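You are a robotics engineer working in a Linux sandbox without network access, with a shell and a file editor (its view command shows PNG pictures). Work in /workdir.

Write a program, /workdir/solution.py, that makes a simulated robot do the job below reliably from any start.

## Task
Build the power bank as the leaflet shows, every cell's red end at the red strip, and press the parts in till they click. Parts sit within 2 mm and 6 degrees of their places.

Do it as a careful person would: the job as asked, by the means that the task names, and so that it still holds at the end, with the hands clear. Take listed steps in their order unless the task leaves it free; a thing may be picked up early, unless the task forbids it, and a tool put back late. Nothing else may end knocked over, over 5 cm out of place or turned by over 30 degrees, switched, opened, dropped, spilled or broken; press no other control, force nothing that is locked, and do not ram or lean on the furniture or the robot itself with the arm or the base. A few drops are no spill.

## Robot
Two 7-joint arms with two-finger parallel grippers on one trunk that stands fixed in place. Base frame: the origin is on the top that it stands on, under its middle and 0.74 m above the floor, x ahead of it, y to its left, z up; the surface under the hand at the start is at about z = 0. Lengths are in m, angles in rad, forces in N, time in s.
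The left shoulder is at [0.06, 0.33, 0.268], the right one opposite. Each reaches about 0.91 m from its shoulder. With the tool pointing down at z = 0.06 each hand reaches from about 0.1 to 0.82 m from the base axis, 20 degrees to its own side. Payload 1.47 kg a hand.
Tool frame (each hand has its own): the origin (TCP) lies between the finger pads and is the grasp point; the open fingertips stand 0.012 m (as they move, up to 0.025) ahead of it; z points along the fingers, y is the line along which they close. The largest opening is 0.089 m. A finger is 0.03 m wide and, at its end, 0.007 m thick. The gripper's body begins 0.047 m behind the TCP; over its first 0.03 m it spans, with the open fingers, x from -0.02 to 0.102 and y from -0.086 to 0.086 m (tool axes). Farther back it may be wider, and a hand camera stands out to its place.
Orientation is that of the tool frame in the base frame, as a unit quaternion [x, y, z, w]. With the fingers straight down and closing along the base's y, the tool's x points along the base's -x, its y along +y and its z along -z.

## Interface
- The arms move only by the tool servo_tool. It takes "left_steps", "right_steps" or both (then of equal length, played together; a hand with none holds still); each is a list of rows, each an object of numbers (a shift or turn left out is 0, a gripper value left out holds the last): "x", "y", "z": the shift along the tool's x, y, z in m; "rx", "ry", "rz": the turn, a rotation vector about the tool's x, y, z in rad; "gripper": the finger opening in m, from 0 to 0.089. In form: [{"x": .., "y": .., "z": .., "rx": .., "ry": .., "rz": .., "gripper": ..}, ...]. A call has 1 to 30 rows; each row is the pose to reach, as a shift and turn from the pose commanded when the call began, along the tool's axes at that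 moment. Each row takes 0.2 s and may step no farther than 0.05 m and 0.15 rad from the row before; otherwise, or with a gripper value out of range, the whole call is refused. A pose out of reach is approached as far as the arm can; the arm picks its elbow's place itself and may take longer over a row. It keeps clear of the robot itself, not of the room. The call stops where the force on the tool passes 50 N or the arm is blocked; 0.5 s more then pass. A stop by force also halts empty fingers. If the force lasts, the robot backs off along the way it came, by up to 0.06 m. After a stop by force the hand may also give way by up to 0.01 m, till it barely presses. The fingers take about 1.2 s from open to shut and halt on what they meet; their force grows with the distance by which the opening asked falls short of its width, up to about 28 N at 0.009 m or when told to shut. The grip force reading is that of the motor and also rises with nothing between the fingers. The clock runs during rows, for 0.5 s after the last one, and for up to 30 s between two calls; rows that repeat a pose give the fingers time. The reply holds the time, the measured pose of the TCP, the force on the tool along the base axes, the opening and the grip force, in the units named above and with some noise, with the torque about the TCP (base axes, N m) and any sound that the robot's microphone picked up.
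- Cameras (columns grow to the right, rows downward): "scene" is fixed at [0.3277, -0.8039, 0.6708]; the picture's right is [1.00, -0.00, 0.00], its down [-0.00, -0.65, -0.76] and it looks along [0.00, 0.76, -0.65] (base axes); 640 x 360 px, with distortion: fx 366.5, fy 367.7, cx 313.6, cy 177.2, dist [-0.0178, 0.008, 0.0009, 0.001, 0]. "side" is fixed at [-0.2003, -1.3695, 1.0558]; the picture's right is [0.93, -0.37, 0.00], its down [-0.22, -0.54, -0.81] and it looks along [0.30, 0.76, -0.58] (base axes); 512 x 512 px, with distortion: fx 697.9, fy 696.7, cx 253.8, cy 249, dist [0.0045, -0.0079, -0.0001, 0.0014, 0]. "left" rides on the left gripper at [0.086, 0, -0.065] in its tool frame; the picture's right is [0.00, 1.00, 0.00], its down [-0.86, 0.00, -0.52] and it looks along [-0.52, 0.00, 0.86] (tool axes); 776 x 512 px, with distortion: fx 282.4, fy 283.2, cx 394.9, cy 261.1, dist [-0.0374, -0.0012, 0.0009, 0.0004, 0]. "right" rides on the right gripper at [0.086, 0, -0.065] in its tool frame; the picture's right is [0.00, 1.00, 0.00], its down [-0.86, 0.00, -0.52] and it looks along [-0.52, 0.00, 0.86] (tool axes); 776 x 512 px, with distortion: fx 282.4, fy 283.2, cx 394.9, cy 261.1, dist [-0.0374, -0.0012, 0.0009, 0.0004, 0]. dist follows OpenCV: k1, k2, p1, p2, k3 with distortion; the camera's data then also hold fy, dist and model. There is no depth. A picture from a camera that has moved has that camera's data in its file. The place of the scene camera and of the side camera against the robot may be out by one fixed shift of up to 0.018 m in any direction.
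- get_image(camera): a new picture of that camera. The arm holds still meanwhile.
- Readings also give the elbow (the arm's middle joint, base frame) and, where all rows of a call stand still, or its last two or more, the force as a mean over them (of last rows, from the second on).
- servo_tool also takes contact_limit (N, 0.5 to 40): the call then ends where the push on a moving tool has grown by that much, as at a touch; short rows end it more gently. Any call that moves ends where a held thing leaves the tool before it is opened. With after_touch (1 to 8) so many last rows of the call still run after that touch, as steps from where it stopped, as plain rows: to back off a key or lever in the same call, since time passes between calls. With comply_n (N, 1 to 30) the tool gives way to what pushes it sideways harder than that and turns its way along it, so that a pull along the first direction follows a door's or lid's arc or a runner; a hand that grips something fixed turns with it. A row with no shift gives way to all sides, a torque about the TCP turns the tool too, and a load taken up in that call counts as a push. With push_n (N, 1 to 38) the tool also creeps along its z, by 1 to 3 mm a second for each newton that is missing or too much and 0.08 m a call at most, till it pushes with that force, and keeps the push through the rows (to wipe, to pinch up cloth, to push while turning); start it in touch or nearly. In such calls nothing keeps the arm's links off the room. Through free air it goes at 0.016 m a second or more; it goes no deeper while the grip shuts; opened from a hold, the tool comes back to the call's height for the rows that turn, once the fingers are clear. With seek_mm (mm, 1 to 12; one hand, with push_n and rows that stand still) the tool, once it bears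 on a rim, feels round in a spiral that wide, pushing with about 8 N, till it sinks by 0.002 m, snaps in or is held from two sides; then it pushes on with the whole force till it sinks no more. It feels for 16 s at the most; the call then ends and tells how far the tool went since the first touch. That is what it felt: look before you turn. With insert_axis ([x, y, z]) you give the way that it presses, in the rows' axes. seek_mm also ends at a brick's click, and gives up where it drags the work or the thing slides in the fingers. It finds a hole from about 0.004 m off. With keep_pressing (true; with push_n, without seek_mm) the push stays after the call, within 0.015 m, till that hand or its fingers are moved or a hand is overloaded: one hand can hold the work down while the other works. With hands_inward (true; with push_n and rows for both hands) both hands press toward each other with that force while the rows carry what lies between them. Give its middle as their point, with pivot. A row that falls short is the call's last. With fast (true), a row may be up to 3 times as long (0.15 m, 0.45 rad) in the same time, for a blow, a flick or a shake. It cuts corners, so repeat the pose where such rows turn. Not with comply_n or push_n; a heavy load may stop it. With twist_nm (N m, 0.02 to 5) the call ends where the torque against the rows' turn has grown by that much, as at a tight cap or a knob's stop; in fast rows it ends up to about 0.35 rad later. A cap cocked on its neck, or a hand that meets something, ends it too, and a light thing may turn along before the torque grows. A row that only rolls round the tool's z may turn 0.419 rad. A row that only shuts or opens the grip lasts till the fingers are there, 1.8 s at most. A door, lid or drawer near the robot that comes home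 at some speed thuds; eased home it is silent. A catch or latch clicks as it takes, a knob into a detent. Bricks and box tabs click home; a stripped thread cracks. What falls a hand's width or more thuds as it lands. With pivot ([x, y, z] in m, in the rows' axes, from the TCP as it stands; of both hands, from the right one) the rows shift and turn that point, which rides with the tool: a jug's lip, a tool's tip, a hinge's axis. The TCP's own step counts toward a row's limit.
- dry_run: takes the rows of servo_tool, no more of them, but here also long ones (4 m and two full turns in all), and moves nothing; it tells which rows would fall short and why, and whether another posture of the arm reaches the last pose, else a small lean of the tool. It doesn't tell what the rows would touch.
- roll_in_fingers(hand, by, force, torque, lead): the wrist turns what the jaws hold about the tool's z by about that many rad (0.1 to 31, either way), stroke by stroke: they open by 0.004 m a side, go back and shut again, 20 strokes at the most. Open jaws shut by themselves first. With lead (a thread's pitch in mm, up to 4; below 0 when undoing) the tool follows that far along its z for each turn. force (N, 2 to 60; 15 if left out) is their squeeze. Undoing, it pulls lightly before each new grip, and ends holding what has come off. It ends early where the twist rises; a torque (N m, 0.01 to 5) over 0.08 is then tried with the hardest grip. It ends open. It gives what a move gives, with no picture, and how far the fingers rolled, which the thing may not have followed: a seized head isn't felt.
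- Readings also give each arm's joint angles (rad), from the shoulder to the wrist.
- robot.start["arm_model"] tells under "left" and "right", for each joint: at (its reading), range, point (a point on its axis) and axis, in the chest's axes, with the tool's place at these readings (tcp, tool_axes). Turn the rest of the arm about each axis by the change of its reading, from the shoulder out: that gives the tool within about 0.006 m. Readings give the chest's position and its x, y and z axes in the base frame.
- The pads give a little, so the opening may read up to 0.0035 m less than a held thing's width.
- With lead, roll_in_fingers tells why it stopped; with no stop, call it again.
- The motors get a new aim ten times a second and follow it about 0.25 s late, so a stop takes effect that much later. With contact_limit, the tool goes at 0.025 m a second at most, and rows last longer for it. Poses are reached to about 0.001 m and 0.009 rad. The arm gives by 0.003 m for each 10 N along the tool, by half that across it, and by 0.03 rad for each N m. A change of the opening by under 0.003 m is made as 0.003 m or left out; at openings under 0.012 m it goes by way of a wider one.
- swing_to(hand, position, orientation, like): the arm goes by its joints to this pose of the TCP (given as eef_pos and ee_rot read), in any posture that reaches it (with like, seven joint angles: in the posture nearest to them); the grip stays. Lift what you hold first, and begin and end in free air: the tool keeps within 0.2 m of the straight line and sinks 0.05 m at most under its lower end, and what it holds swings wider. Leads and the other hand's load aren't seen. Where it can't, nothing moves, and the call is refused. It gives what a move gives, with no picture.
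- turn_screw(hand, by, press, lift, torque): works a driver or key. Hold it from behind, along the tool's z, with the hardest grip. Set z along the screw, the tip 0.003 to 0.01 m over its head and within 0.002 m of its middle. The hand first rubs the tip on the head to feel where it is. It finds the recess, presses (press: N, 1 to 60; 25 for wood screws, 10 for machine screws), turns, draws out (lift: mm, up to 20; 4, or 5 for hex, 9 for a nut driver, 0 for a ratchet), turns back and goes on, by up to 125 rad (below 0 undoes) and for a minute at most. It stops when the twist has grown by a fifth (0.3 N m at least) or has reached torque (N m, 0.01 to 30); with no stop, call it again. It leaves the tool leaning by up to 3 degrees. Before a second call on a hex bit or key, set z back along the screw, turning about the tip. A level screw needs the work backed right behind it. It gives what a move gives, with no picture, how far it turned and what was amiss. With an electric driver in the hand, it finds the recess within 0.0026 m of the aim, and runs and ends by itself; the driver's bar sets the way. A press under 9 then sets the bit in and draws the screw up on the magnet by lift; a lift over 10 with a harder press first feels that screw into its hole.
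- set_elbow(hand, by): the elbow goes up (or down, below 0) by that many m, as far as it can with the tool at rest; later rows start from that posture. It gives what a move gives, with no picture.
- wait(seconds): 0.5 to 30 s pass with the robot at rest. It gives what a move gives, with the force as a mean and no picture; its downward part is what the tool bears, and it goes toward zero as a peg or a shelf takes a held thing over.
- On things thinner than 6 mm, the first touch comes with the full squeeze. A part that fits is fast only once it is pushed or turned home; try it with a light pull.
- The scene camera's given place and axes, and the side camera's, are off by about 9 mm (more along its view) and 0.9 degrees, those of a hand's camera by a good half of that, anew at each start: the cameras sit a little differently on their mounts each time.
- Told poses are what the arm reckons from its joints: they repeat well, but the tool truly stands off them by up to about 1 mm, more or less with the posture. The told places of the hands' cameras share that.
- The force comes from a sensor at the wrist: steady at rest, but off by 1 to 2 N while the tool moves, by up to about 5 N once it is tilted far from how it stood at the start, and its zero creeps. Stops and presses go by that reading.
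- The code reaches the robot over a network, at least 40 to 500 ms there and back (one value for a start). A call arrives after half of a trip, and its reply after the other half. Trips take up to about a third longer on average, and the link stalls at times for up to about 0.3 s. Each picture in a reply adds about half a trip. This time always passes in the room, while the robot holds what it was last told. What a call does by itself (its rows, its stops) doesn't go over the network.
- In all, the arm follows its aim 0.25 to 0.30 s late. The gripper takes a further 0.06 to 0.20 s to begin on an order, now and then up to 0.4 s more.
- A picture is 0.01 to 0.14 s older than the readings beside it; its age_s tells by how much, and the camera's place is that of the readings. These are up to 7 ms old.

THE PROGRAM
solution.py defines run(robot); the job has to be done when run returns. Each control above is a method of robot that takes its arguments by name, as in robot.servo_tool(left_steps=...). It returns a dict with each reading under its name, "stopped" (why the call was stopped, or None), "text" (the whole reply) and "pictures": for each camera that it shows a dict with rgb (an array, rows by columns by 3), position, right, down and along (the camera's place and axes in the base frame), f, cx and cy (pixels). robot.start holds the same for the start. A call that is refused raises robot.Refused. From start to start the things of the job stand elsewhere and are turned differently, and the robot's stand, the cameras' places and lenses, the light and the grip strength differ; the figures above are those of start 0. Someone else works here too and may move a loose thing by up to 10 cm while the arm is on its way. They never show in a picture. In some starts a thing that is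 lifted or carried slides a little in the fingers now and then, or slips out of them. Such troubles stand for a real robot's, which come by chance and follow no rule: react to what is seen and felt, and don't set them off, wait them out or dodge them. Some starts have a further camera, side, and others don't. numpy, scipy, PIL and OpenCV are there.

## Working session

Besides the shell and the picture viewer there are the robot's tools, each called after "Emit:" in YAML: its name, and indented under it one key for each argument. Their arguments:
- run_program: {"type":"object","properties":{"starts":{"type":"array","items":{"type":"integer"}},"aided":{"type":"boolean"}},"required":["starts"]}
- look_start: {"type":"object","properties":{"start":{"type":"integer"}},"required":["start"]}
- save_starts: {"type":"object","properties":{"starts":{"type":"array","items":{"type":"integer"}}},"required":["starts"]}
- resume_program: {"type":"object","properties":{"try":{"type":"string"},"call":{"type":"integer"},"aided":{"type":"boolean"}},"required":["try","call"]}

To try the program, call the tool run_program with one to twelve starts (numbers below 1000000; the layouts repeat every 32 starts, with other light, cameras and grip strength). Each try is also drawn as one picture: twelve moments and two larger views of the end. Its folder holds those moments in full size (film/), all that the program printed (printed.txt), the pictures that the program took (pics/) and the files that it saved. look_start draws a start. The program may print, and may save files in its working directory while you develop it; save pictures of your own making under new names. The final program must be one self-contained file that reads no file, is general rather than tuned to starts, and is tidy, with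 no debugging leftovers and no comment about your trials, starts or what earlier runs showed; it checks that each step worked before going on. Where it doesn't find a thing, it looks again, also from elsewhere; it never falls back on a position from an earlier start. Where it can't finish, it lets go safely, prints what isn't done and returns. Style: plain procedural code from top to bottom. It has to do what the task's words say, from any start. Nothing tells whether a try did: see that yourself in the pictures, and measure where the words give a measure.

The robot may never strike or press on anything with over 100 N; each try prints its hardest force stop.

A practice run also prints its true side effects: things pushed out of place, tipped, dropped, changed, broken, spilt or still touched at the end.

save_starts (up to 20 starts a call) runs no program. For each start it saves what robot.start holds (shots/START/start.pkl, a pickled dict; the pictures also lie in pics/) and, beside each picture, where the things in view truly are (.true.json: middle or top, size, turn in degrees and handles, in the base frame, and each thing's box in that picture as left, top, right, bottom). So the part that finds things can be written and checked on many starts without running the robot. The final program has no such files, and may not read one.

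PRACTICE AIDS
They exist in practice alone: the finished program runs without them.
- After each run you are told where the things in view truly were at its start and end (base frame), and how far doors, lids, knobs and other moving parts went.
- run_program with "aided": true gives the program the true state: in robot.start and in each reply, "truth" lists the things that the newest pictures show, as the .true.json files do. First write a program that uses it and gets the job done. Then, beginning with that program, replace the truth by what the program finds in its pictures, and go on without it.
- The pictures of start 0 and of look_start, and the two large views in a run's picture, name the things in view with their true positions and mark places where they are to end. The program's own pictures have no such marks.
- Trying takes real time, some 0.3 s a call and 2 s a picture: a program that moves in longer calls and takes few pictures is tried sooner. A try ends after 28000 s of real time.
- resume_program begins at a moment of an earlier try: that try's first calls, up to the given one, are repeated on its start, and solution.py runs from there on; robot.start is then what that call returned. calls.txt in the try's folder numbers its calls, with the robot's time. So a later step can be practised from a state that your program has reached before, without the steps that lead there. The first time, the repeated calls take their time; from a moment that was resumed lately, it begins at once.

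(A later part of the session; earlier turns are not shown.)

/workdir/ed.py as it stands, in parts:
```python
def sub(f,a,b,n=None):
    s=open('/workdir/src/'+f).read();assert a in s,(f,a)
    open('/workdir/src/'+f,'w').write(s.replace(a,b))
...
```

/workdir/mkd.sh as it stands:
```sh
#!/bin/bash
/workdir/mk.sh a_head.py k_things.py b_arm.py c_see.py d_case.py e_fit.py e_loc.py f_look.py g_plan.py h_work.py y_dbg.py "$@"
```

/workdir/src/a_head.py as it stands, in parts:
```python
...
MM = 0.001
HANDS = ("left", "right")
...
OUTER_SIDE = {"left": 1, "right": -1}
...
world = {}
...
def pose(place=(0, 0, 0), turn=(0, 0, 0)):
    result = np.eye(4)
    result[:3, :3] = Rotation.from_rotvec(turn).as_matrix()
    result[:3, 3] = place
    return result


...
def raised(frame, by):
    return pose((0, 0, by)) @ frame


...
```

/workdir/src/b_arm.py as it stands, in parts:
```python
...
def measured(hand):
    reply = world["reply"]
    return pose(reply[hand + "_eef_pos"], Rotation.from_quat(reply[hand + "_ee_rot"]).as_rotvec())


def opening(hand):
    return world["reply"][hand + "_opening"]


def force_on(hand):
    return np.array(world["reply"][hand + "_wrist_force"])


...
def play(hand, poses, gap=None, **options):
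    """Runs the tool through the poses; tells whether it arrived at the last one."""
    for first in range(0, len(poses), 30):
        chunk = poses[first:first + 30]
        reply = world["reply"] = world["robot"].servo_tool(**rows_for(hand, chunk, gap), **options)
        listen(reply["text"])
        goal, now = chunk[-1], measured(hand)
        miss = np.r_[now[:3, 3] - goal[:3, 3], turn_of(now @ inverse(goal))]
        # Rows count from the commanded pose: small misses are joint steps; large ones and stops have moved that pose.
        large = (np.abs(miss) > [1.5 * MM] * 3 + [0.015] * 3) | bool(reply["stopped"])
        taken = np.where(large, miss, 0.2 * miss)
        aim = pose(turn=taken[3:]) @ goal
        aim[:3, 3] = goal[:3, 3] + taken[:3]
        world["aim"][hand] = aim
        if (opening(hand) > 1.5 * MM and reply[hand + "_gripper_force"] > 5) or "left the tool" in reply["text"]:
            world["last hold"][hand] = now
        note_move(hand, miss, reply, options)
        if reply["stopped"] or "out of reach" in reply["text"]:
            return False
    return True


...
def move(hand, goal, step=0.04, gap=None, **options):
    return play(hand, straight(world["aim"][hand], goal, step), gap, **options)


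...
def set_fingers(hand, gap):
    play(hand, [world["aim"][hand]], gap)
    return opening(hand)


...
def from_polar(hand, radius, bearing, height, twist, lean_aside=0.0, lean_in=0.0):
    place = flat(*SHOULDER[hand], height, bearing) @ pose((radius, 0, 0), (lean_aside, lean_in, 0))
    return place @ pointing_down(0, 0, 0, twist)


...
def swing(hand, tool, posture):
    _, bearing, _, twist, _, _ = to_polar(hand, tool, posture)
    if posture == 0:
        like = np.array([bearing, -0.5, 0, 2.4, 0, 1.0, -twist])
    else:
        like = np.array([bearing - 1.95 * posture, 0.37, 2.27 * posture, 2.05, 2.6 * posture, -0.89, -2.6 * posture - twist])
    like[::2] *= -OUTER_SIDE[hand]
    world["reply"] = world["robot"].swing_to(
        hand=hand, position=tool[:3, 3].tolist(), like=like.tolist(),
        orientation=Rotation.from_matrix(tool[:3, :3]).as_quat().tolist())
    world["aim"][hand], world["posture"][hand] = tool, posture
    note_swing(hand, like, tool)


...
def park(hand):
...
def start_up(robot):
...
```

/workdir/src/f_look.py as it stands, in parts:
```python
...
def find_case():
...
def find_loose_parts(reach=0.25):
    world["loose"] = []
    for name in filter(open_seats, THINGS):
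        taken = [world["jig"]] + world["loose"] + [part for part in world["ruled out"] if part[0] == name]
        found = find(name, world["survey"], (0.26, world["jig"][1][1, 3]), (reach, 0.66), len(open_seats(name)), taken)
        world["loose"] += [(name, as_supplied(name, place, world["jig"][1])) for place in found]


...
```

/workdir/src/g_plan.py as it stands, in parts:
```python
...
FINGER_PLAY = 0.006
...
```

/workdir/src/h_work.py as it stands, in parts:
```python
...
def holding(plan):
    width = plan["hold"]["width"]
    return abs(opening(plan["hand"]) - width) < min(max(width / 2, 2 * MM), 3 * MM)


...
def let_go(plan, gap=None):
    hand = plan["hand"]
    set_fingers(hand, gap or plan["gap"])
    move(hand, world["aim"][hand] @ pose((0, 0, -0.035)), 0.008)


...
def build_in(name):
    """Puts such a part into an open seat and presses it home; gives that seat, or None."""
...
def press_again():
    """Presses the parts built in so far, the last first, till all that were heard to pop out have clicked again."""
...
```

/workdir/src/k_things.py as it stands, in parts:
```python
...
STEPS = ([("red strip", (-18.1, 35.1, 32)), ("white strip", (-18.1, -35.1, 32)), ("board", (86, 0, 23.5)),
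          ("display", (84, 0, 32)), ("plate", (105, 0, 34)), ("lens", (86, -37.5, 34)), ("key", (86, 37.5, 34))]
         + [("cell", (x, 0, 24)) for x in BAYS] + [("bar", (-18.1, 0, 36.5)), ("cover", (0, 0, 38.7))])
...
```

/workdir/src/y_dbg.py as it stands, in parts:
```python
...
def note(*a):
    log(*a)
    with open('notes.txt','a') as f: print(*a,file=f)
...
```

```bash
cd /workdir && cat src/h_work.py src/y_dbg.py src/t_drop.py dr.sh
```

```text
# ---------------------------------------------------------------- handling a part

def holding(plan):
    width = plan["hold"]["width"]
    return abs(opening(plan["hand"]) - width) < min(max(width / 2, 2 * MM), 3 * MM)


def carried_over(plan, tool):
    """The pose above this one at which the held part clears the things on the table."""
    return raised(tool, CARRY_HEIGHT - box_corners(plan["part"][0], tool @ plan["held"])[:, 2].min())


def carry(plan, goal):
    """Takes the held part to a pose above the things; tells whether it arrived there."""
    hand = plan["hand"]
    if not (rise(hand, carried_over(plan, world["aim"][hand])[2, 3], 0.02) and holding(plan)):
        return False
    return play(hand, way_to(hand, goal)) and holding(plan)


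def sight_case(plan, view, least_marks, held=()):
    """Renews the case's place from this picture, as the arm's own errors change with its pose."""
    hand, clear = plan["hand"], unhidden(view)
    case = world["mean case"][hand]
    for name, place in [*held] + [(name, case @ seat) for name, seat in world["built"] if name in ("cell", "bar")]:
        blot(clear, view, box_corners(name, place))
    seen, numbers, _ = fit_case(view, case, 0.002, clear)
    note_case(plan, seen, numbers)
    if len(numbers) >= least_marks and distance(seen, case) < 3.5 * MM and abs(yaw_of(inverse(case) @ seen)) < 0.007:
        world["case"][hand] = flat(*seen[:2, 3], 0, yaw_of(seen))


def look_at_seat(plan):
    """Views the case with the hand turned as it will be at the seat, and with its camera over the marks in the bays."""
    hand, over = plan["hand"], carried_over(plan, plan["seated"])
    case = world["case"][hand] = world["mean case"][hand]
    beyond = max(apply(inverse(case) @ over, (0.086, 0, 0))[0] - 0.06, 0)
    spots = [spot for spot in (pose(-beyond * case[:3, 0]) @ over, over) if suits(hand, spot, plan["posture"])]
    if any(travel(hand, spot, 0.089, plan["posture"]) for spot in spots):
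        sight_case(plan, take_view(hand), 3)
        world["sighted"][hand] = (plan["posture"], plan["seated"])
    else:
        world["refused"].append((hand, plan["posture"], plan["seated"]))


def look_at_part(plan):
    """Brings the hand over the part and looks at it, from two places unless it was seen all round just now."""
    hand, hover, (name, place) = plan["hand"], plan["hover"], plan["part"]
    asides = [hover @ pose(shift) for shift in ((-0.07, 0, 0), (0, 0.06, 0), (0, -0.06, 0))]
    asides = [aside for aside in asides if awkwardness(hand, aside, 0.02) < 0.25 + awkwardness(hand, hover, 0.02)
              and suits(hand, aside, plan["posture"])]
    located, views = plan["part"] is world["located"], []
    for spot in [hover] if located else asides[:1] + [hover]:
        arrived = travel(hand, spot, max(plan["gap"], 0.06), plan["posture"])
        if arrived:
            views.append(take_view(hand))
    if not arrived:
        world["refused"].append((hand, plan["posture"], plan["tool"]))
        return False
    if still_there(plan["part"], views) if located else look_closely(name, views, place):
        return True
    forget(plan["part"])
    if not look_round(name, place):
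        world["ruled out"].append(plan["part"])
    return False


def approach(plan):
    """The way down to the grasp, and its last part; on a thin part that goes on till the fingers feel the ground."""
    beyond = plan["hold"]["thin"] * (0.003 if from_above(plan["hold"]) else 0.006)
    near, close, end = (plan["tool"] @ pose((0, 0, ahead)) for ahead in (-0.045, -0.004, beyond))
    return straight(world["aim"][plan["hand"]], near, 0.02), straight(near, close, 0.005) + straight(close, end, 0.0015)


def prepare(name, seat):
    """Chooses a part and a grasp, checks both on the spot and leaves the hand over it; gives that plan, or None."""
    searching, plan, seen = searches(name), None, False
    for _ in range(60):
        plan = choose_grasp(name, seat, plan)
        note_plan(name, plan)
        if plan is None:
            seen = False
            if next(searching, False):
                continue
            return None
        hand = plan["hand"]
        posture, sighted = world["sighted"].get(hand, (None, None))
        if plan["direct"] and name != "cell" and (posture != plan["posture"] or distance(sighted, plan["seated"]) > 0.04):
            look_at_seat(plan)
        elif not seen or distance(plan["hover"], world["aim"][hand]) > 0.035 or plan["posture"] != world["posture"][hand]:
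            seen = look_at_part(plan)
        elif can_reach(hand, sum(approach(plan), [])):
            return plan
        else:
            note("  no reach")
            world["refused"].append((hand, plan["posture"], plan["tool"]))
    return None


def close_on(plan):
    """Moves the open fingers in and shuts them on the part; tells whether they hold it."""
    hand, tool, hold = plan["hand"], plan["tool"], plan["hold"]
    down, last = approach(plan)
    set_fingers(hand, plan["gap"])
    arrived = play(hand, down)
    touched = arrived and not play(hand, last, contact_limit=4)
    if arrived and hold["thin"] and not touched:
        move(hand, tool @ pose((0, 0, 0 if from_above(hold) else 0.003)))
    short = apply(inverse(measured(hand)), tool[:3, 3])
    note("  short", short * 1000, touched)
    shut = np.linalg.norm(np.r_[short[:2], max(short[2], 0)]) < 2.5 * MM
    if shut:
        if touched:
            move(hand, measured(hand) @ pose((0, 0, tip_reach(plan["gap"]) - tip_reach(hold["width"]))))
        set_fingers(hand, 0)
        plan["held"] = pose(apply(inverse(measured(hand)), tool[:3, 3]) * (1, 0, not (touched and hold["thin"]))) @ plan["held"]
    if shut and holding(plan):
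        return True
    note("  MISSED op %.1f" % (opening(hand) / MM))
    world["missed"].append(tool)
    if opening(hand) < 1.5 * MM and short[2] < MM:
        world["empty"].append(apply(tool, (0, 0, 0.022)))
    let_go(plan)
    return False


def drag_clear(plan):
    """Sets the shut fingers on a part that they can't get round, and slides it to where there is more room."""
    hand, tool, shift = plan["hand"], place_to_press(plan), way_out(plan["part"])
    if not move(hand, raised(tool, 0.06), 0.02):
        return
    set_fingers(hand, 0)
    move(hand, raised(tool, 0.02), 0.01)
    free = force_on(hand)
    move(hand, raised(tool, -np.ptp(box_corners(*plan["part"])[:, 2]) - 3 * MM), 0.002, contact_limit=3)
    start = world["aim"][hand]
    note("  drag", shift * 1000, "touch %.1f" % ((start[2, 3] - tool[2, 3]) / MM))
    for spot in straight(start, pose(shift) @ start, 0.003) if start[2, 3] < tool[2, 3] + 3 * MM else ():
        here = raised(spot, world["aim"][hand][2, 3] - spot[2, 3])
        if not play(hand, [here], push_n=5) or np.linalg.norm((force_on(hand) - free)[:2]) > 10:
            break
    give_way(hand, free, 4)
    rise(hand, tool[2, 3] + 0.02, 0.006)


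def let_go(plan, gap=None):
    hand = plan["hand"]
    set_fingers(hand, gap or plan["gap"])
    move(hand, world["aim"][hand] @ pose((0, 0, -0.035)), 0.008)


def only_measured(plan):
    """The lens and the key are only 1 mm longer than high: after a fall the fingers tell which way they lie."""
    name, width, place = plan["part"][0], plan["hold"]["width"], measured(plan["hand"]) @ plan["held"]
    if not world["unmeasured"] or width < 18 * MM:
        return False
    world["unmeasured"] = False
    note("  measured", "%.2f" % (opening(plan["hand"]) / MM), "for", width)
    if (opening(plan["hand"]) > 19.45 * MM) != (width > 19.5 * MM):
        place = way_round(name, place, [], world["last place"][name], ALIKE_TURNS[4:])
    elif not upright(place):
        return False
    world["located"] = (name, place)
    world["loose"].append(world["located"])
    let_go(plan)
    return True


def lift(plan):
    hand = plan["hand"]
    if not (move(hand, raised(world["aim"][hand], 0.03), 0.006) and holding(plan)):
        return False
    return move(hand, hover_over(hand, carried_over(plan, world["aim"][hand]), 0), 0.015) and holding(plan)


def hand_over(plan):
    """Passes a part that lay on its side or back to the other hand, which takes it from above; tells whether that worked."""
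    giver, taker, second = plan["hand"], other_hand(plan["hand"]), plan["hold"]["second"][1]
    if second is None:
        return False
    if world["posture"][taker]:
        change_posture(taker, 0)
        world["parked"][taker] = False
        park(taker)
    behind = pose((0, 0, -0.07))
    meeting = next((tools for tools in meeting_poses(plan, second)[:12] if can_reach(giver, arc(giver, tools[0]))
                    and can_reach(taker, arc(taker, tools[1] @ behind) + [tools[1]])), None)
    note("  meeting", meeting and [to_polar(h, t, 0) for h, t in zip((giver, taker), meeting)])
    if meeting is None or not (rise(giver, meeting[0][2, 3] + 0.03, 0.02) and carry(plan, meeting[0])):
        return False
    grasp = second["grasp"] @ pose((0, 0, 0.003 * (plan["part"][0] == "bar")))
    tool = measured(giver) @ plan["held"] @ grasp
    taking = dict(plan, hand=taker, posture=0, hold=dict(second, thin=False), tool=tool, held=inverse(grasp),
                  gap=second["width"] + 2 * FINGER_PLAY)
    world["parked"][taker] = False
    taken = play(taker, arc(taker, tool @ behind), taking["gap"]) and holding(plan) and close_on(taking)
    note_handover(plan, taking, taken)
    if taken:
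        let_go(plan)
        plan.update(taking)
    leaving = other_hand(plan["hand"])
    move(leaving, world["aim"][leaving] @ behind, 0.02)
    park(leaving)
    return taken and holding(plan)


def check_hold(plan):
    """From one picture over the seat: how the part lies in the fingers, and where the case stands."""
    hand, name, view = plan["hand"], plan["part"][0], take_view(plan["hand"])
    tool, guess = view["tool"], view["tool"] @ plan["held"]
    if name == "cell":
        reds = share_of("red", sample(colours_of(view), project(view, apply(guess, grid(flat(0, 0, 6, 0), (4, 30), 2) * MM))))
        if reds[:4].mean() > reds[-4:].mean() + 0.3:
            note("  reversed cell")
            plan["held"] = plan["held"] @ flat(0, 0, 0, np.pi)
            return False
    pitch = 1e-5 if name == "cell" else 0.015
    lengthwise = 1.5 if plan["part"] is world["located"] else 0.4 if THINGS[name]["half size"][0] > 80 else 0.9
    search, doubt = [5 * MM, 0, 3 * MM, 0, 3 * pitch, 0], np.array([lengthwise * MM, 0.4 * MM, 1.5 * MM, 0.003, pitch, 0.005])
    place, support = fit_edges(name, [view], guess, tool @ pose((0, 0, 0.022)), search, doubt, 0)
    note_held(plan, inverse(tool) @ place, support)
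    if support > (0.7 if np.linalg.norm(place[:3, 3] - guess[:3, 3]) < 2 * MM else 0.85):
        # The fingers centre the part; where it seems to lie aside, the camera does.
        plan["held"] = inverse(tool) @ place
        world["mount"][hand][0] -= plan["held"][1, 3] * (name not in ("cell", "cover"))
        plan["held"][1, 3] = 0
    sight_case(plan, view, 3 if name == "cell" else 8, [(name, guess)])
    return True


def push(hand, forces):
    """Pushes harder and harder till the part clicks."""
    for force in forces:
        if not world["clicks"]:
            play(hand, [world["aim"][hand]] * 3, push_n=force)
            note("  push", force, world["clicks"], "%.1f" % (measured(hand)[2, 3] / MM))


def work_in(plan, goal, free):
    """Lowers the part gently; where it meets a rim, wiggles it under a light push. Gives how far it stays too high."""
    hand, axes = plan["hand"], world["case"][plan["hand"]][:3, :2]
    proud = lambda: measured(hand)[2, 3] - goal[2, 3] - THINGS[plan["part"][0]].get("slack", 1.2) * MM
    move(hand, goal, 0.002, contact_limit=3)
    note_in(plan, goal)
    for lengthwise, across in ((1.5, -2.8), (-1.5, 2.8), (2.5, -2.8), (-2.5, 2.8), (3.5, -2.8), (-3.5, 2.8)):
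        if proud() < 0 or not holding(plan):
            break
        shifts = [(lengthwise * np.sin(phase), across * np.sin(4 * phase)) for phase in np.arange(1, 11) * np.pi / 10]
        play(hand, [pose(axes @ shift * MM) @ world["aim"][hand] for shift in shifts], push_n=3.5)
        note_in(plan, goal)
        give_way(hand, free, 2.5)
    return proud()


def put_in(plan, seat):
    """Takes the held part to its seat, lowers it and lets go; tells whether it went in."""
    hand, name, hold = plan["hand"], plan["part"][0], plan["hold"]
    note_seat(plan, seat)
    for offset in (0, 3, -3):
        if not (carry(plan, carried_over(plan, world["case"][hand] @ seat @ inverse(plan["held"]))) and check_hold(plan)):
            return False
        tipped = seat @ pose(turn=(0, THINGS[name].get("dip", 0), 0))
        seated = world["case"][hand] @ tipped @ inverse(plan["held"]) @ pose((offset * MM, 0, 0))
        goal = raised(seated, max(hold["rim"] * MM - lowest_fingertip(seated, hold["width"]), 0.5 * MM))
        entry = raised(seated, (40 + THINGS[name]["depth"]) * MM - seat[2, 3])
        entry = raised(entry, max(goal[2, 3] + 4 * MM - entry[2, 3], 0))
        if not (move(hand, entry, 0.015) and holding(plan)):
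            break
        free = force_on(hand)
        proud = work_in(plan, goal, free)
        if not holding(plan):
            break
        if hold["rim"] == 0 and proud < 1.5 * MM:
            push(hand, (16,) if proud < 0 else (16, 24))
        is_in = proud < 0 or world["clicks"] > 0
        if is_in:
            set_fingers(hand, hold["width"] + (0.0045 if name in ("board", "display") else 0.01))
        for _ in range(3):
            give_way(hand, free, 1.2)
        rise(hand, entry[2, 3] + 0.012 * is_in, 0.008 if is_in else 0.003)
        if is_in:
            return True
    return False


def set_down(plan, spots):
    """Sets the held part down at the first of these poses that the arm reaches; tells whether it did."""
    hand = plan["hand"]
    goals = [spot @ inverse(plan["held"]) for spot in spots]
    goal = next((goal for goal in goals if can_reach(hand, way_to(hand, carried_over(plan, goal)) + [goal])), None)
    note("  set down", goal if goal is None else goal[:3, 3] * 1000)
    if goal is None or not (carry(plan, carried_over(plan, goal)) and move(hand, raised(goal, 0.035), 0.015) and holding(plan)):
        return False
    if move(hand, raised(goal, 0.007), 0.004, contact_limit=3):
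        move(hand, raised(goal, -0.006), 0.001, contact_limit=2)
    placed = holding(plan)
    let_go(plan)
    return placed


def press_home(hand, name, seat):
    """Feels with shut fingers whether the part is down in its seat, and presses it till it clicks."""
    thing = THINGS[name]
    top = apply(world["case"][hand] @ seat, (thing.get("grip shift", 0) * MM, 0, thing.get("peak", 0) * MM + tip_reach(0)))
    heading = yaw_of(world["case"][hand]) + (ALONG_Y if name in ("cell", "plate") else ALONG_X)
    tool = min((pointing_down(*top, heading + flip) for flip in (0, np.pi)),
               key=lambda tool: awkwardness(hand, tool) + distance(tool, world["aim"][hand]))
    above = raised(tool, 0.035)
    if not (travel(hand, above) or travel(hand, above, posture=0)):
        return False
    set_fingers(hand, 0)
    move(hand, raised(tool, 0.012), 0.015)
    touched = not move(hand, raised(tool, -0.005), 0.002, contact_limit=3)
    proud = measured(hand)[2, 3] - tool[2, 3]
    note("  press", name, touched, "proud %.1f" % (proud / MM))
    if touched and proud < 4 * MM:
        push(hand, (14, 22, 30) if thing.get("clicks") else (10,))
    flush = touched and abs(measured(hand)[2, 3] - tool[2, 3]) < 3.5 * MM and abs(proud) < 2.5 * MM
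    move(hand, raised(tool, max(TRAVEL_HEIGHT - tool[2, 3], 0.04)), 0.02)
    note_after(hand, name, seat)
    return world["clicks"] > 0 if thing.get("clicks") else flush


# ---------------------------------------------------------------- the job

def seat_under(name, place):
    """The open seat in which the part lies, the right way round; or None."""
    for seat in open_seats(name):
        off = inverse(world["case"]["left"] @ seat) @ place
        if np.abs(off[:2, 3]).max() < 3 * MM and off[2, 3] < 5 * MM and off[1, 1] > 0.99 and off[2, 2] > 0.99:
            return seat
    return None


def put_aside(plan):
    """Sets down what is between the fingers, if it can on the table and upright; tells whether it stands so."""
    hand, standing, jig = plan["hand"], holding(plan) and from_above(plan["hold"]), world["jig"][1]
    if not holding(plan):
        plan.update(hold=dict(plan["hold"], width=opening(hand)))
    plan["gap"] = min(opening(hand) + 2 * FINGER_PLAY, 0.089)
    handy = lambda tool: awkwardness(hand, tool, 0.08) + 3 * np.linalg.norm(tool[:2, 3] - jig[:2, 3])
    placed = set_down(plan, free_spots(plan, jig if from_above(plan["hold"]) else plan["part"][1], ["white"], handy)[:40:4])
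    if holding(plan):
        world["refused"].append((hand, plan["posture"], plan["tool"]))
        near = lambda tool: 60 * distance(tool, world["aim"][hand])
        set_down(plan, free_spots(plan, measured(hand) @ plan["held"], ["white", "blue"], near)[:12] + [plan["part"][1]])
    if holding(plan):
        move(hand, raised(world["aim"][hand], -world["aim"][hand][2, 3]), 0.003, contact_limit=3)
        let_go(plan)
    return placed and standing


def take_to_seat(plan, seat):
    """Takes the gripped part into its seat and presses it home, or else puts it aside; tells how that ended."""
    if lift(plan) and (from_above(plan["hold"]) or hand_over(plan)) and plan["direct"] and put_in(plan, seat):
        return "home" if world["clicks"] or press_home(plan["hand"], plan["part"][0], seat) else "loose"
    return "aside" if opening(plan["hand"]) > 1.5 * MM and put_aside(plan) else "loose"


def find_again(name, hand, before):
    """Looks for a part that is not where it should be; gives the seat if it lies in one and can be pressed home."""
    note("  look round LOST", before[:3, 3] * 1000)
    seat = seat_under(*world["located"]) if look_round(name, before) else None
    if seat is not None and (world["clicks"] or press_home(hand, name, seat)):
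        forget(world["located"])
        return seat
    if seat is not None and name == "bar":
        # Its two faces look alike, but it only clicks the right way up.
        world["located"][1][:] = turned(name, world["located"][1], pose(turn=(np.pi, 0, 0)))
    return None


def build_in(name):
    """Puts such a part into an open seat and presses it home; gives that seat, or None."""
    world.update({"clicks": 0, "unmeasured": False, "last place": {}, "refused": [], "missed": [], "empty": [], "ruled out": []})
    misses, dragged = 0, False
    for _ in range(ATTEMPTS):
        seat = open_seats(name)[0]
        plan = prepare(name, seat)
        if plan is None:
            return None
        part, before, outcome = plan["part"], plan["part"][1], "loose"
        fallen = part is world["located"]
        if "holder" in THINGS[name] and not fallen:
            world["holders"].setdefault(name, flat(*before[:2, 3], 0, yaw_of(before)))
        dragged = misses > 1 or (fallen and plan["room"] < -1 and not dragged)
        if dragged:
            drag_clear(plan)
        forget(part)
        gripped = not dragged and close_on(plan)
        misses = 0 if dragged or gripped else misses + 1
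        if gripped:
            if only_measured(plan):
                continue
            outcome = take_to_seat(plan, seat)
            before = world["last place"][name] = world["last hold"][plan["hand"]] @ plan["held"]
        if outcome == "home":
            return seat
        rise(plan["hand"], TRAVEL_HEIGHT)
        if outcome == "aside":
            note("  placed", before[:3, 3] * 1000)
            world["put aside"].append(name)
            world["loose"].append((name, flat(*before[:2, 3], THINGS[name]["depth"] * MM, yaw_of(before))))
        elif (seat := find_again(name, plan["hand"], before)) is not None:
            return seat
    return None


def press_again():
    """Presses the parts built in so far, the last first, till all that were heard to pop out have clicked again."""
    for name, seat in world["built"][::-1]:
        if world["popped"] and THINGS[name].get("clicks"):
            world["clicks"] = 0
            clicked = press_home(min(HANDS, key=world["parked"].get), name, seat)
            world["popped"] -= clicked


def run(robot):
    start_up(robot)
    if not find_case():
        print("Not done: I could not find the case.")
        return
    find_loose_parts()
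    for name, _ in STEPS:
        seat = build_in(name)
        if seat is None:
            print("Not done: the", name, "and the steps after it.")
            break
        world["built"].append((name, seat))
        press_again()
    for hand in HANDS:
        park(hand)




np.set_printoptions(precision=1, suppress=True, linewidth=220)
import pickle
def extra(r): return ' | '.join(l for l in r['text'].split('\n') if l.strip() and not any(l.startswith(k) for k in ('left_','right_','chest','clock','truth','left joints','right joints','stopped in row')))[:260]
def log(*a):
    with open('log.txt','a') as f: print(*a,file=f)
def note(*a):
    log(*a)
    with open('notes.txt','a') as f: print(*a,file=f)
def six(T): return np.r_[T[:3,3]*1000,np.degrees(turn_of(T))]
CALLS=[0]
def note_move(hand, miss, r, options):
    e=extra(r)
    log(' mv',CALLS[0],hand[0],'t%.0f'%r['clock'],'at',np.array(r[hand+'_eef_pos'])*1000,'miss',miss*1000,'F',np.array(r[hand+'_wrist_force']),'op %.1f'%(r[hand+'_opening']*1000),options or '','STOP' if r['stopped'] else '',e,'q',' '.join('%.1f'%q for q in r[hand+'_joint angles']))
    if 'out of reach' in e or (r['stopped'] and not options) or ('heard' in e and 'snap' not in e): note('!!',CALLS[0],hand,e[:150],r['stopped'])
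def note_swing(hand, like, tool):
    r=world['reply'];log(' swing',CALLS[0],hand[0],'t%.0f'%r['clock'],np.round(r[hand+'_joint angles'],2).tolist(),(measured(hand)[:3,3]-tool[:3,3])*1000,extra(r))
def note_fit(*a): pass
def note_score(name,s,P): log('  found',name,'%.2f'%s,P[:3,3]*1000,'%.0f'%np.degrees(yaw_of(P)))
NAMES={'red c':'red strip','white c':'white strip','blue':'board','charge':'display','orange':'plate','white t':'lens','purple':'key','green':'cell','yellow':'bar'}
def true_of(name,near):
    T=[t for t in TRUTH[0] or [] if any(t['name'].startswith(k) and v==name for k,v in NAMES.items())]
    return min(T,key=lambda t:np.linalg.norm(np.array(t['centre'])-near)) if T else None
def versus(name,P):
    t=true_of(name,P[:3,3])
    if t is None: return ''
    c=np.array(t['centre'])+(0,0,0 if name=='cell' else THINGS[name]['depth']*MM/2)
    return 'true %s %.0f tilt %s'%(apply(inverse(P),c)*1000,np.degrees(wrap(2*(np.radians(t['yaw'])-yaw_of(P)))/2),t.get('tilt') if name!='cell' else '')
def note_close(name,half,fits): note('  close',half,*['%s %.0f s%.2f %s;'%(P[:3,3]*1000,np.degrees(yaw_of(P)),s,versus(name,P)) for P,s in fits])
LASTPLAN=[None]
def note_plan(name,p):
    TAG[0]=name
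    if p is None: return note('plan',name,None)
    pol=to_polar(p['hand'],p['tool'],0)
    note('plan',name,'call',CALLS[0],'t%.0f'%world['reply']['clock'],p['hand'],'cost %.1f'%p['cost'],'w%.0f'%(p['hold']['width']*1000),'room %.1f gap %.0f'%(p['room'],p['gap']*1000),'p%d'%p['posture'],'' if p['direct'] else 'FETCH z%.1f'%p['hold']['grasp'][2,2],p['part'][1][:3,3]*1000,'r%.0f tw%.1f lean %.2f %.2f'%(np.linalg.norm(tip_offset(p['hand'],p['tool']))*1000,pol[3],pol[4],pol[5]))
    LASTPLAN[0]=p
def note_case(p,case,numbers): note('  case',len(numbers),six(inverse(world['mean case'][p['hand']])@case)[[0,1,2,5]],'view',len(_VIEWS)-1)
def note_held(p,held,s): note('  held',six(inverse(p['held'])@held),'s%.2f'%s,'op %.1f'%(opening(p['hand'])*1000),versus(p['part'][0],measured(p['hand'])@p['held']))
SEAT=[None]
def note_seat(p,seat): SEAT[0]=seat
def inseat(p): return six(inverse(world['case'][p['hand']]@SEAT[0])@measured(p['hand'])@p['held'])[[0,1,2,5]]
TR=[]
def note_in(p,goal):
    above=(measured(p['hand'])[2,3]-goal[2,3])/MM;TR.append('%.1f'%above);note('  in above %.1f'%above,inseat(p),force_on(p['hand']),'call',CALLS[0])
def note_located(name,P,s):
    c=apply(P,np.array(THINGS[name]['body'][0][2])*MM);t=true_of(name,c)
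    note('  located',name,'s%.2f'%s,c*1000,'yaw %.0f tilt %.0f'%(np.degrees(yaw_of(P)),np.degrees(np.arccos(P[2,2]))),t and ('true',np.array(t['centre'])*1000,t['yaw'],t.get('tilt')),'view',len(_VIEWS)-4)
def note_handover(p,q,taken):
    r=world['reply'];note('  handover',taken,'op',r['left_opening'],r['right_opening'],'F',np.array(r['left_wrist_force']),np.array(r['right_wrist_force']),'call',CALLS[0])
def note_after(hand,name,seat):
    TAG[0]='after '+name;take_view(hand);note('  after',versus(name,world['case'][hand]@seat))
_VIEWS=[];_take=take_view;TAG=['']
def take_view(hand):
    v=_take(hand);d={k:x for k,x in v.items() if k!='rgb'};d['tag']=TAG[0];d['truth']=TRUTH[0];d['mount']=world['mount'][hand].copy();d['call']=CALLS[0]
    d['case']=dict(world['case']);d['plan']={k:x for k,x in (LASTPLAN[0] or {}).items() if k!='hold'};d['built']=list(world['built']);d['loose']=list(world['loose'])
    _VIEWS.append(d);pickle.dump(_VIEWS,open('views.pkl','wb'));log(' view',len(_VIEWS)-1,hand,TAG[0]);return v
TRUTH=[None];_start=start_up
class _Spy:
    def __init__(s,r): s.r=r
    def __getattr__(s,k):
        if k!='start': CALLS[0]+=1
        return getattr(s.r,k)
    def get_image(s,**k):
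        CALLS[0]+=1;r=s.r.get_image(**k);TRUTH[0]=r.get('truth');return r
def start_up(robot): _start(_Spy(robot))
class Cap(Exception): pass
_play=play;CAP=[1900]
def play(*a,**k):
    if world['reply']['clock']>CAP[0]: raise Cap()
    return _play(*a,**k)
_carry=carry;DROP=[0];RNG=[None];TILT=[0.3]
def carry(plan,goal):
    if not DROP[0]: return _carry(plan,goal)
    DROP[0]-=1;hand=plan['hand'];rng=RNG[0];name=plan['part'][0]
    rise(hand, carried_over(plan, world["aim"][hand])[2, 3], 0.02)
    way=way_to(hand,goal);u=rng.uniform(-.4,1.7);k=int(np.clip(u,0,1)*len(way));play(hand,way[:k])
    if name not in('cover','bar','cell') and rng.random()<TILT[0]:
        ax=np.array([1.,0,0]) if rng.random()<.8 else np.array([0,1.,0])
        move(hand,raised(world['aim'][hand],.01)@pose(turn=ax*rng.choice([-1,1])*rng.uniform(.3,.6)*(.3 if ax[1] and 'strip' in name else 1)))
    if name=='bar':
        move(hand,raised(world['aim'][hand],.05));move(hand,world['aim'][hand]@pose(turn=(rng.choice([-1,1])*rng.uniform(.9,1.2),0,0)))
    at=measured(hand);set_fingers(hand,plan['gap']+.01);rise(hand,.13);set_fingers(hand,0)
    move(hand,pointing_down(*world['aim'][hand][:3,3],yaw_of(world['aim'][hand])))
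    world['last hold'][hand]=at;note('DROPPED',name,'u %.1f'%u,at[:3,3]*1000)
    return False
def droptest(robot):
    start_up(robot);find_case();find_loose_parts()
    rng=RNG[0]=np.random.default_rng(int(abs(world['case']['left'][0,3])*1e7)%100000)
    A=rng.random()<.6;note('TEST','A' if A else 'B');CAP[0]=2000;TILT[0]=.5
    for name,_ in STEPS:
        if A and name in('cell','bar','cover','board','display') or not A and name in('board','display','plate','lens','key','cover'): continue
        DROP[0]=int(rng.random()<(.8 if A else 0 if name=='cell' else .5 if 'strip' in name else 1))
        seat=build_in(name)
        note('RESULT',name,seat is not None,'call',CALLS[0],'t%.0f'%world['reply']['clock'])
        if seat is None:
            print('Not done',name)
            for h in HANDS:
                if opening(h)<.07: set_fingers(h,.08)
        else: world['built'].append((name,seat))
    for h in HANDS: park(h)
_run=run
def run(robot):
    try: (droptest if robot.start.get('truth') else _run)(robot)
    except Cap: note('CAP');print('CAP')
#!/bin/bash
# dr.sh run start name [lines] [skip]
awk -v n="$3" '$0 ~ "^plan "n {p=1} p{print} p&&$0 ~ "RESULT "n{exit}' runs/$1_start$2/notes.txt | grep -v "^  case\|look round LOST\|^  after\|^  still\|^  meeting" | awk '/^plan/{l=$0;next} {if(l){print l;l=""} print}' | sed 's/array//;s/  */ /g;s/plan [a-z ]* call/plan/;s/located [a-z ]* s0/loc s0/;s/(.true., (/true /;s/ lean.*//;s/stopped in row//;s/; the commanded.*//' | cut -c1-125 | tail -n +${5:-1} | head -${4:-40}
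```

```bash
cd /workdir && cat mk.sh ed.py && cp -r src src_v4 && cat > e2.py <<'EOF'
from ed import *
sub('src/b_arm.py','''    world["reply"] = world["robot"].swing_to(
        hand=hand, position=tool[:3, 3].tolist(), like=like.tolist(),
        orientation=Rotation.from_matrix(tool[:3, :3]).as_quat().tolist())
    world["aim"][hand], world["posture"][hand] = tool, posture
''','''    try:
        world["reply"] = world["robot"].swing_to(hand=hand, position=tool[:3, 3].tolist(), like=like.tolist(),
                                                 orientation=Rotation.from_matrix(tool[:3, :3]).as_quat().tolist())
    except world["robot"].Refused:
        note("!! swing refused")
        return
    world["aim"][hand], world["posture"][hand] = measured(hand) if world["reply"]["stopped"] else tool, posture
''')
sub('src/b_arm.py','''    for hand in HANDS:
        swing(hand, from_polar(hand, 0.33, 0.3 * OUTER_SIDE[hand], 0.32, 0.0), 0)
        world["parked"][hand] = False
''','''    for hand in HANDS:
        world["aim"][hand], world["posture"][hand], world["parked"][hand] = measured(hand), 0, False
        swing(hand, from_polar(hand, 0.33, 0.3 * OUTER_SIDE[hand], 0.32, 0.0), 0)
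''')
s=open('src/h_work.py').read()
i=s.index('def run(robot):')
s=s[:i]+'''def build():
    if find_case():
        find_loose_parts()
        for name, _ in STEPS:
            seat = build_in(name)
            if seat is None:
                return
            world["built"].append((name, seat))
            press_again()


def run(robot):
    start_up(robot)
    try:
        build()
    except robot.Refused as refusal:
        print("The robot refused a move:", refusal)
    for hand in HANDS:
        lower_and_open(hand)
        park(hand)
    missing = [name for name, _ in STEPS[len(world["built"]):]]
    if missing:
        print("Not done, these parts are not built in:", ", ".join(missing))
    if world["popped"]:
        print("Not done: a part popped out of its seat and did not click again.")
'''
open('src/h_work.py','w').write(s)
sub('src/h_work.py','''    if holding(plan):
        move(hand, raised(world["aim"][hand], -world["aim"][hand][2, 3]), 0.003, contact_limit=3)
        let_go(plan)
    return placed and standing
''','''    lower_and_open(hand)
    return placed and standing
''')
sub('src/h_work.py','''def put_aside(plan):''','''def lower_and_open(hand):
    """If the fingers still hold something, lowers it till it rests on what is below, and lets go."""
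    if gripping(hand):
        move(hand, raised(world["aim"][hand], -world["aim"][hand][2, 3]), 0.003, contact_limit=3)
        set_fingers(hand, min(opening(hand) + 2 * FINGER_PLAY, 0.089))
        move(hand, world["aim"][hand] @ pose((0, 0, -0.035)), 0.008)


def put_aside(plan):''')
sub('src/b_arm.py','''        if (opening(hand) > 1.5 * MM and reply[hand + "_gripper_force"] > 5) or "left the tool" in reply["text"]:''','''        if gripping(hand) or "left the tool" in reply["text"]:''')
sub('src/b_arm.py','''def force_on(hand):''','''def gripping(hand):
    return opening(hand) > 1.5 * MM and world["reply"][hand + "_gripper_force"] > 5


def force_on(hand):''')
EOF
python3 e2.py && sed -i 's/CAP=\[1900\]/CAP=[2600]/' src/t_drop.py && ./mkd.sh t_drop.py && python3 undef.py; grep -n "gripper_force" -r runs/037_start*/log.txt | head -3; ls runs | tail -3; head -c 1500 runs/037_start45/calls.txt
```

```text
#!/bin/bash
cd /workdir/src && cat "$@" > ../solution.py && python3 -m py_compile ../solution.py && wc -l ../solution.py
def sub(f,a,b,n=None):
    s=open('/workdir/src/'+f).read();assert a in s,(f,a)
    open('/workdir/src/'+f,'w').write(s.replace(a,b))
def between(f,a,b,new):
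    s=open('/workdir/src/'+f).read();i=s.index(a);j=s.index(b,i) if b else len(s)
    open('/workdir/src/'+f,'w').write(s[:i]+new+s[j:])
039_start86
039_start87
039_start88
1 3.5 s swing_to
2 6.9 s swing_to
3 10.5 s servo_tool
4 10.6 s dry_run
5 14.4 s servo_tool
6 14.4 s get_image
7 14.6 s dry_run
8 17.2 s servo_tool
9 17.2 s get_image
10 17.3 s dry_run
11 19.9 s servo_tool
12 20.0 s get_image
13 20.1 s dry_run
14 22.7 s servo_tool
15 22.8 s get_image
16 25.0 s servo_tool
17 25.1 s dry_run
18 27.3 s servo_tool
19 27.4 s get_image
20 27.5 s dry_run
21 30.1 s servo_tool
22 30.1 s get_image
23 30.2 s dry_run
24 32.9 s servo_tool
25 32.9 s get_image
26 33.0 s dry_run
27 35.6 s servo_tool
28 35.7 s get_image
29 37.6 s dry_run
30 40.0 s servo_tool
31 40.0 s get_image
32 40.6 s dry_run
33 45.6 s servo_tool
34 45.7 s get_image
35 46.0 s dry_run
36 49.6 s servo_tool
37 49.6 s get_image
38 49.9 s dry_run
39 52.1 s servo_tool
40 52.2 s get_image
41 52.5 s dry_run
42 54.6 s servo_tool
43 54.6 s get_image
44 55.1 s dry_run
45 57.5 s servo_tool
46 57.6 s get_image
47 58.0 s dry_run
48 61.6 s servo_tool
49 61.7 s get_image
50 68.7 s servo_tool
51 72.3 s servo_tool
52 72.4 s dry_run
53 78.2 s servo_tool
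54 78.3 s get_image
55 78.8 s dry_run
56 83.8 s servo_tool
57 83.8 s get_image
58 84.1 s dry_run
59 87.7 s servo_tool
60 87.9 s get_image
61 88.2 s dry_run
62 90.4 s servo_tool
63 90.4 s get_image
64 90.7 s dry_run
65 92.7 s servo_tool
66 92.8 s get_image
67 93.1 s dry_run
68 95.3 s servo_tool
69 95.4 s get_image
70 95.8 s dry_run
71 99.4 s servo_tool
72 99.4 s get_image
73 129.5 s dry_run
74 130.6 s servo_tool
75 130.6 s get_image
76 131.6 s servo_tool
77 131.Traceback (most recent call last):
  File "/workdir/e2.py", line 2, in <module>
    sub('src/b_arm.py','''    world["reply"] = world["robot"].swing_to(
    ~~~^^^^^^^^^^^^^^^^^^^^^^^^^^^^^^^^^^^^^^^^^^^^^^^^^^^^^^^^^^^^^^^^
            hand=hand, position=tool[:3, 3].tolist(), like=like.tolist(),
            ^^^^^^^^^^^^^^^^^^^^^^^^^^^^^^^^^^^^^^^^^^^^^^^^^^^^^^^^^^^^^
    ...<8 lines>...
        world["aim"][hand], world["posture"][hand] = measured(hand) if world["reply"]["stopped"] else tool, posture
        ^^^^^^^^^^^^^^^^^^^^^^^^^^^^^^^^^^^^^^^^^^^^^^^^^^^^^^^^^^^^^^^^^^^^^^^^^^^^^^^^^^^^^^^^^^^^^^^^^^^^^^^^^^^
    ''')
    ^^^^
  File "/workdir/ed.py", line 2, in sub
    s=open('/workdir/src/'+f).read();assert a in s,(f,a)
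      ~~~~^^^^^^^^^^^^^^^^^^^
FileNotFoundError: [Errno 2] No such file or directory: '/workdir/src/src/b_arm.py'
```

```bash
cd /workdir && sed -i "s#sub('src/#sub('#" e2.py && python3 e2.py && sed -i 's/CAP=\[1900\]/CAP=[2600]/' src/t_drop.py && ./mkd.sh t_drop.py && python3 undef.py; tail -2 runs/037_start45/calls.txt; ls runs/037_start45 | head -20
```

```text
1966 ../solution.py
unused []
663 1025.4 s servo_tool
664 1031.4 s servo_tool
calls.txt
film
film.png
log.txt
notes.txt
pics
printed.txt
solution.py
views.pkl
```

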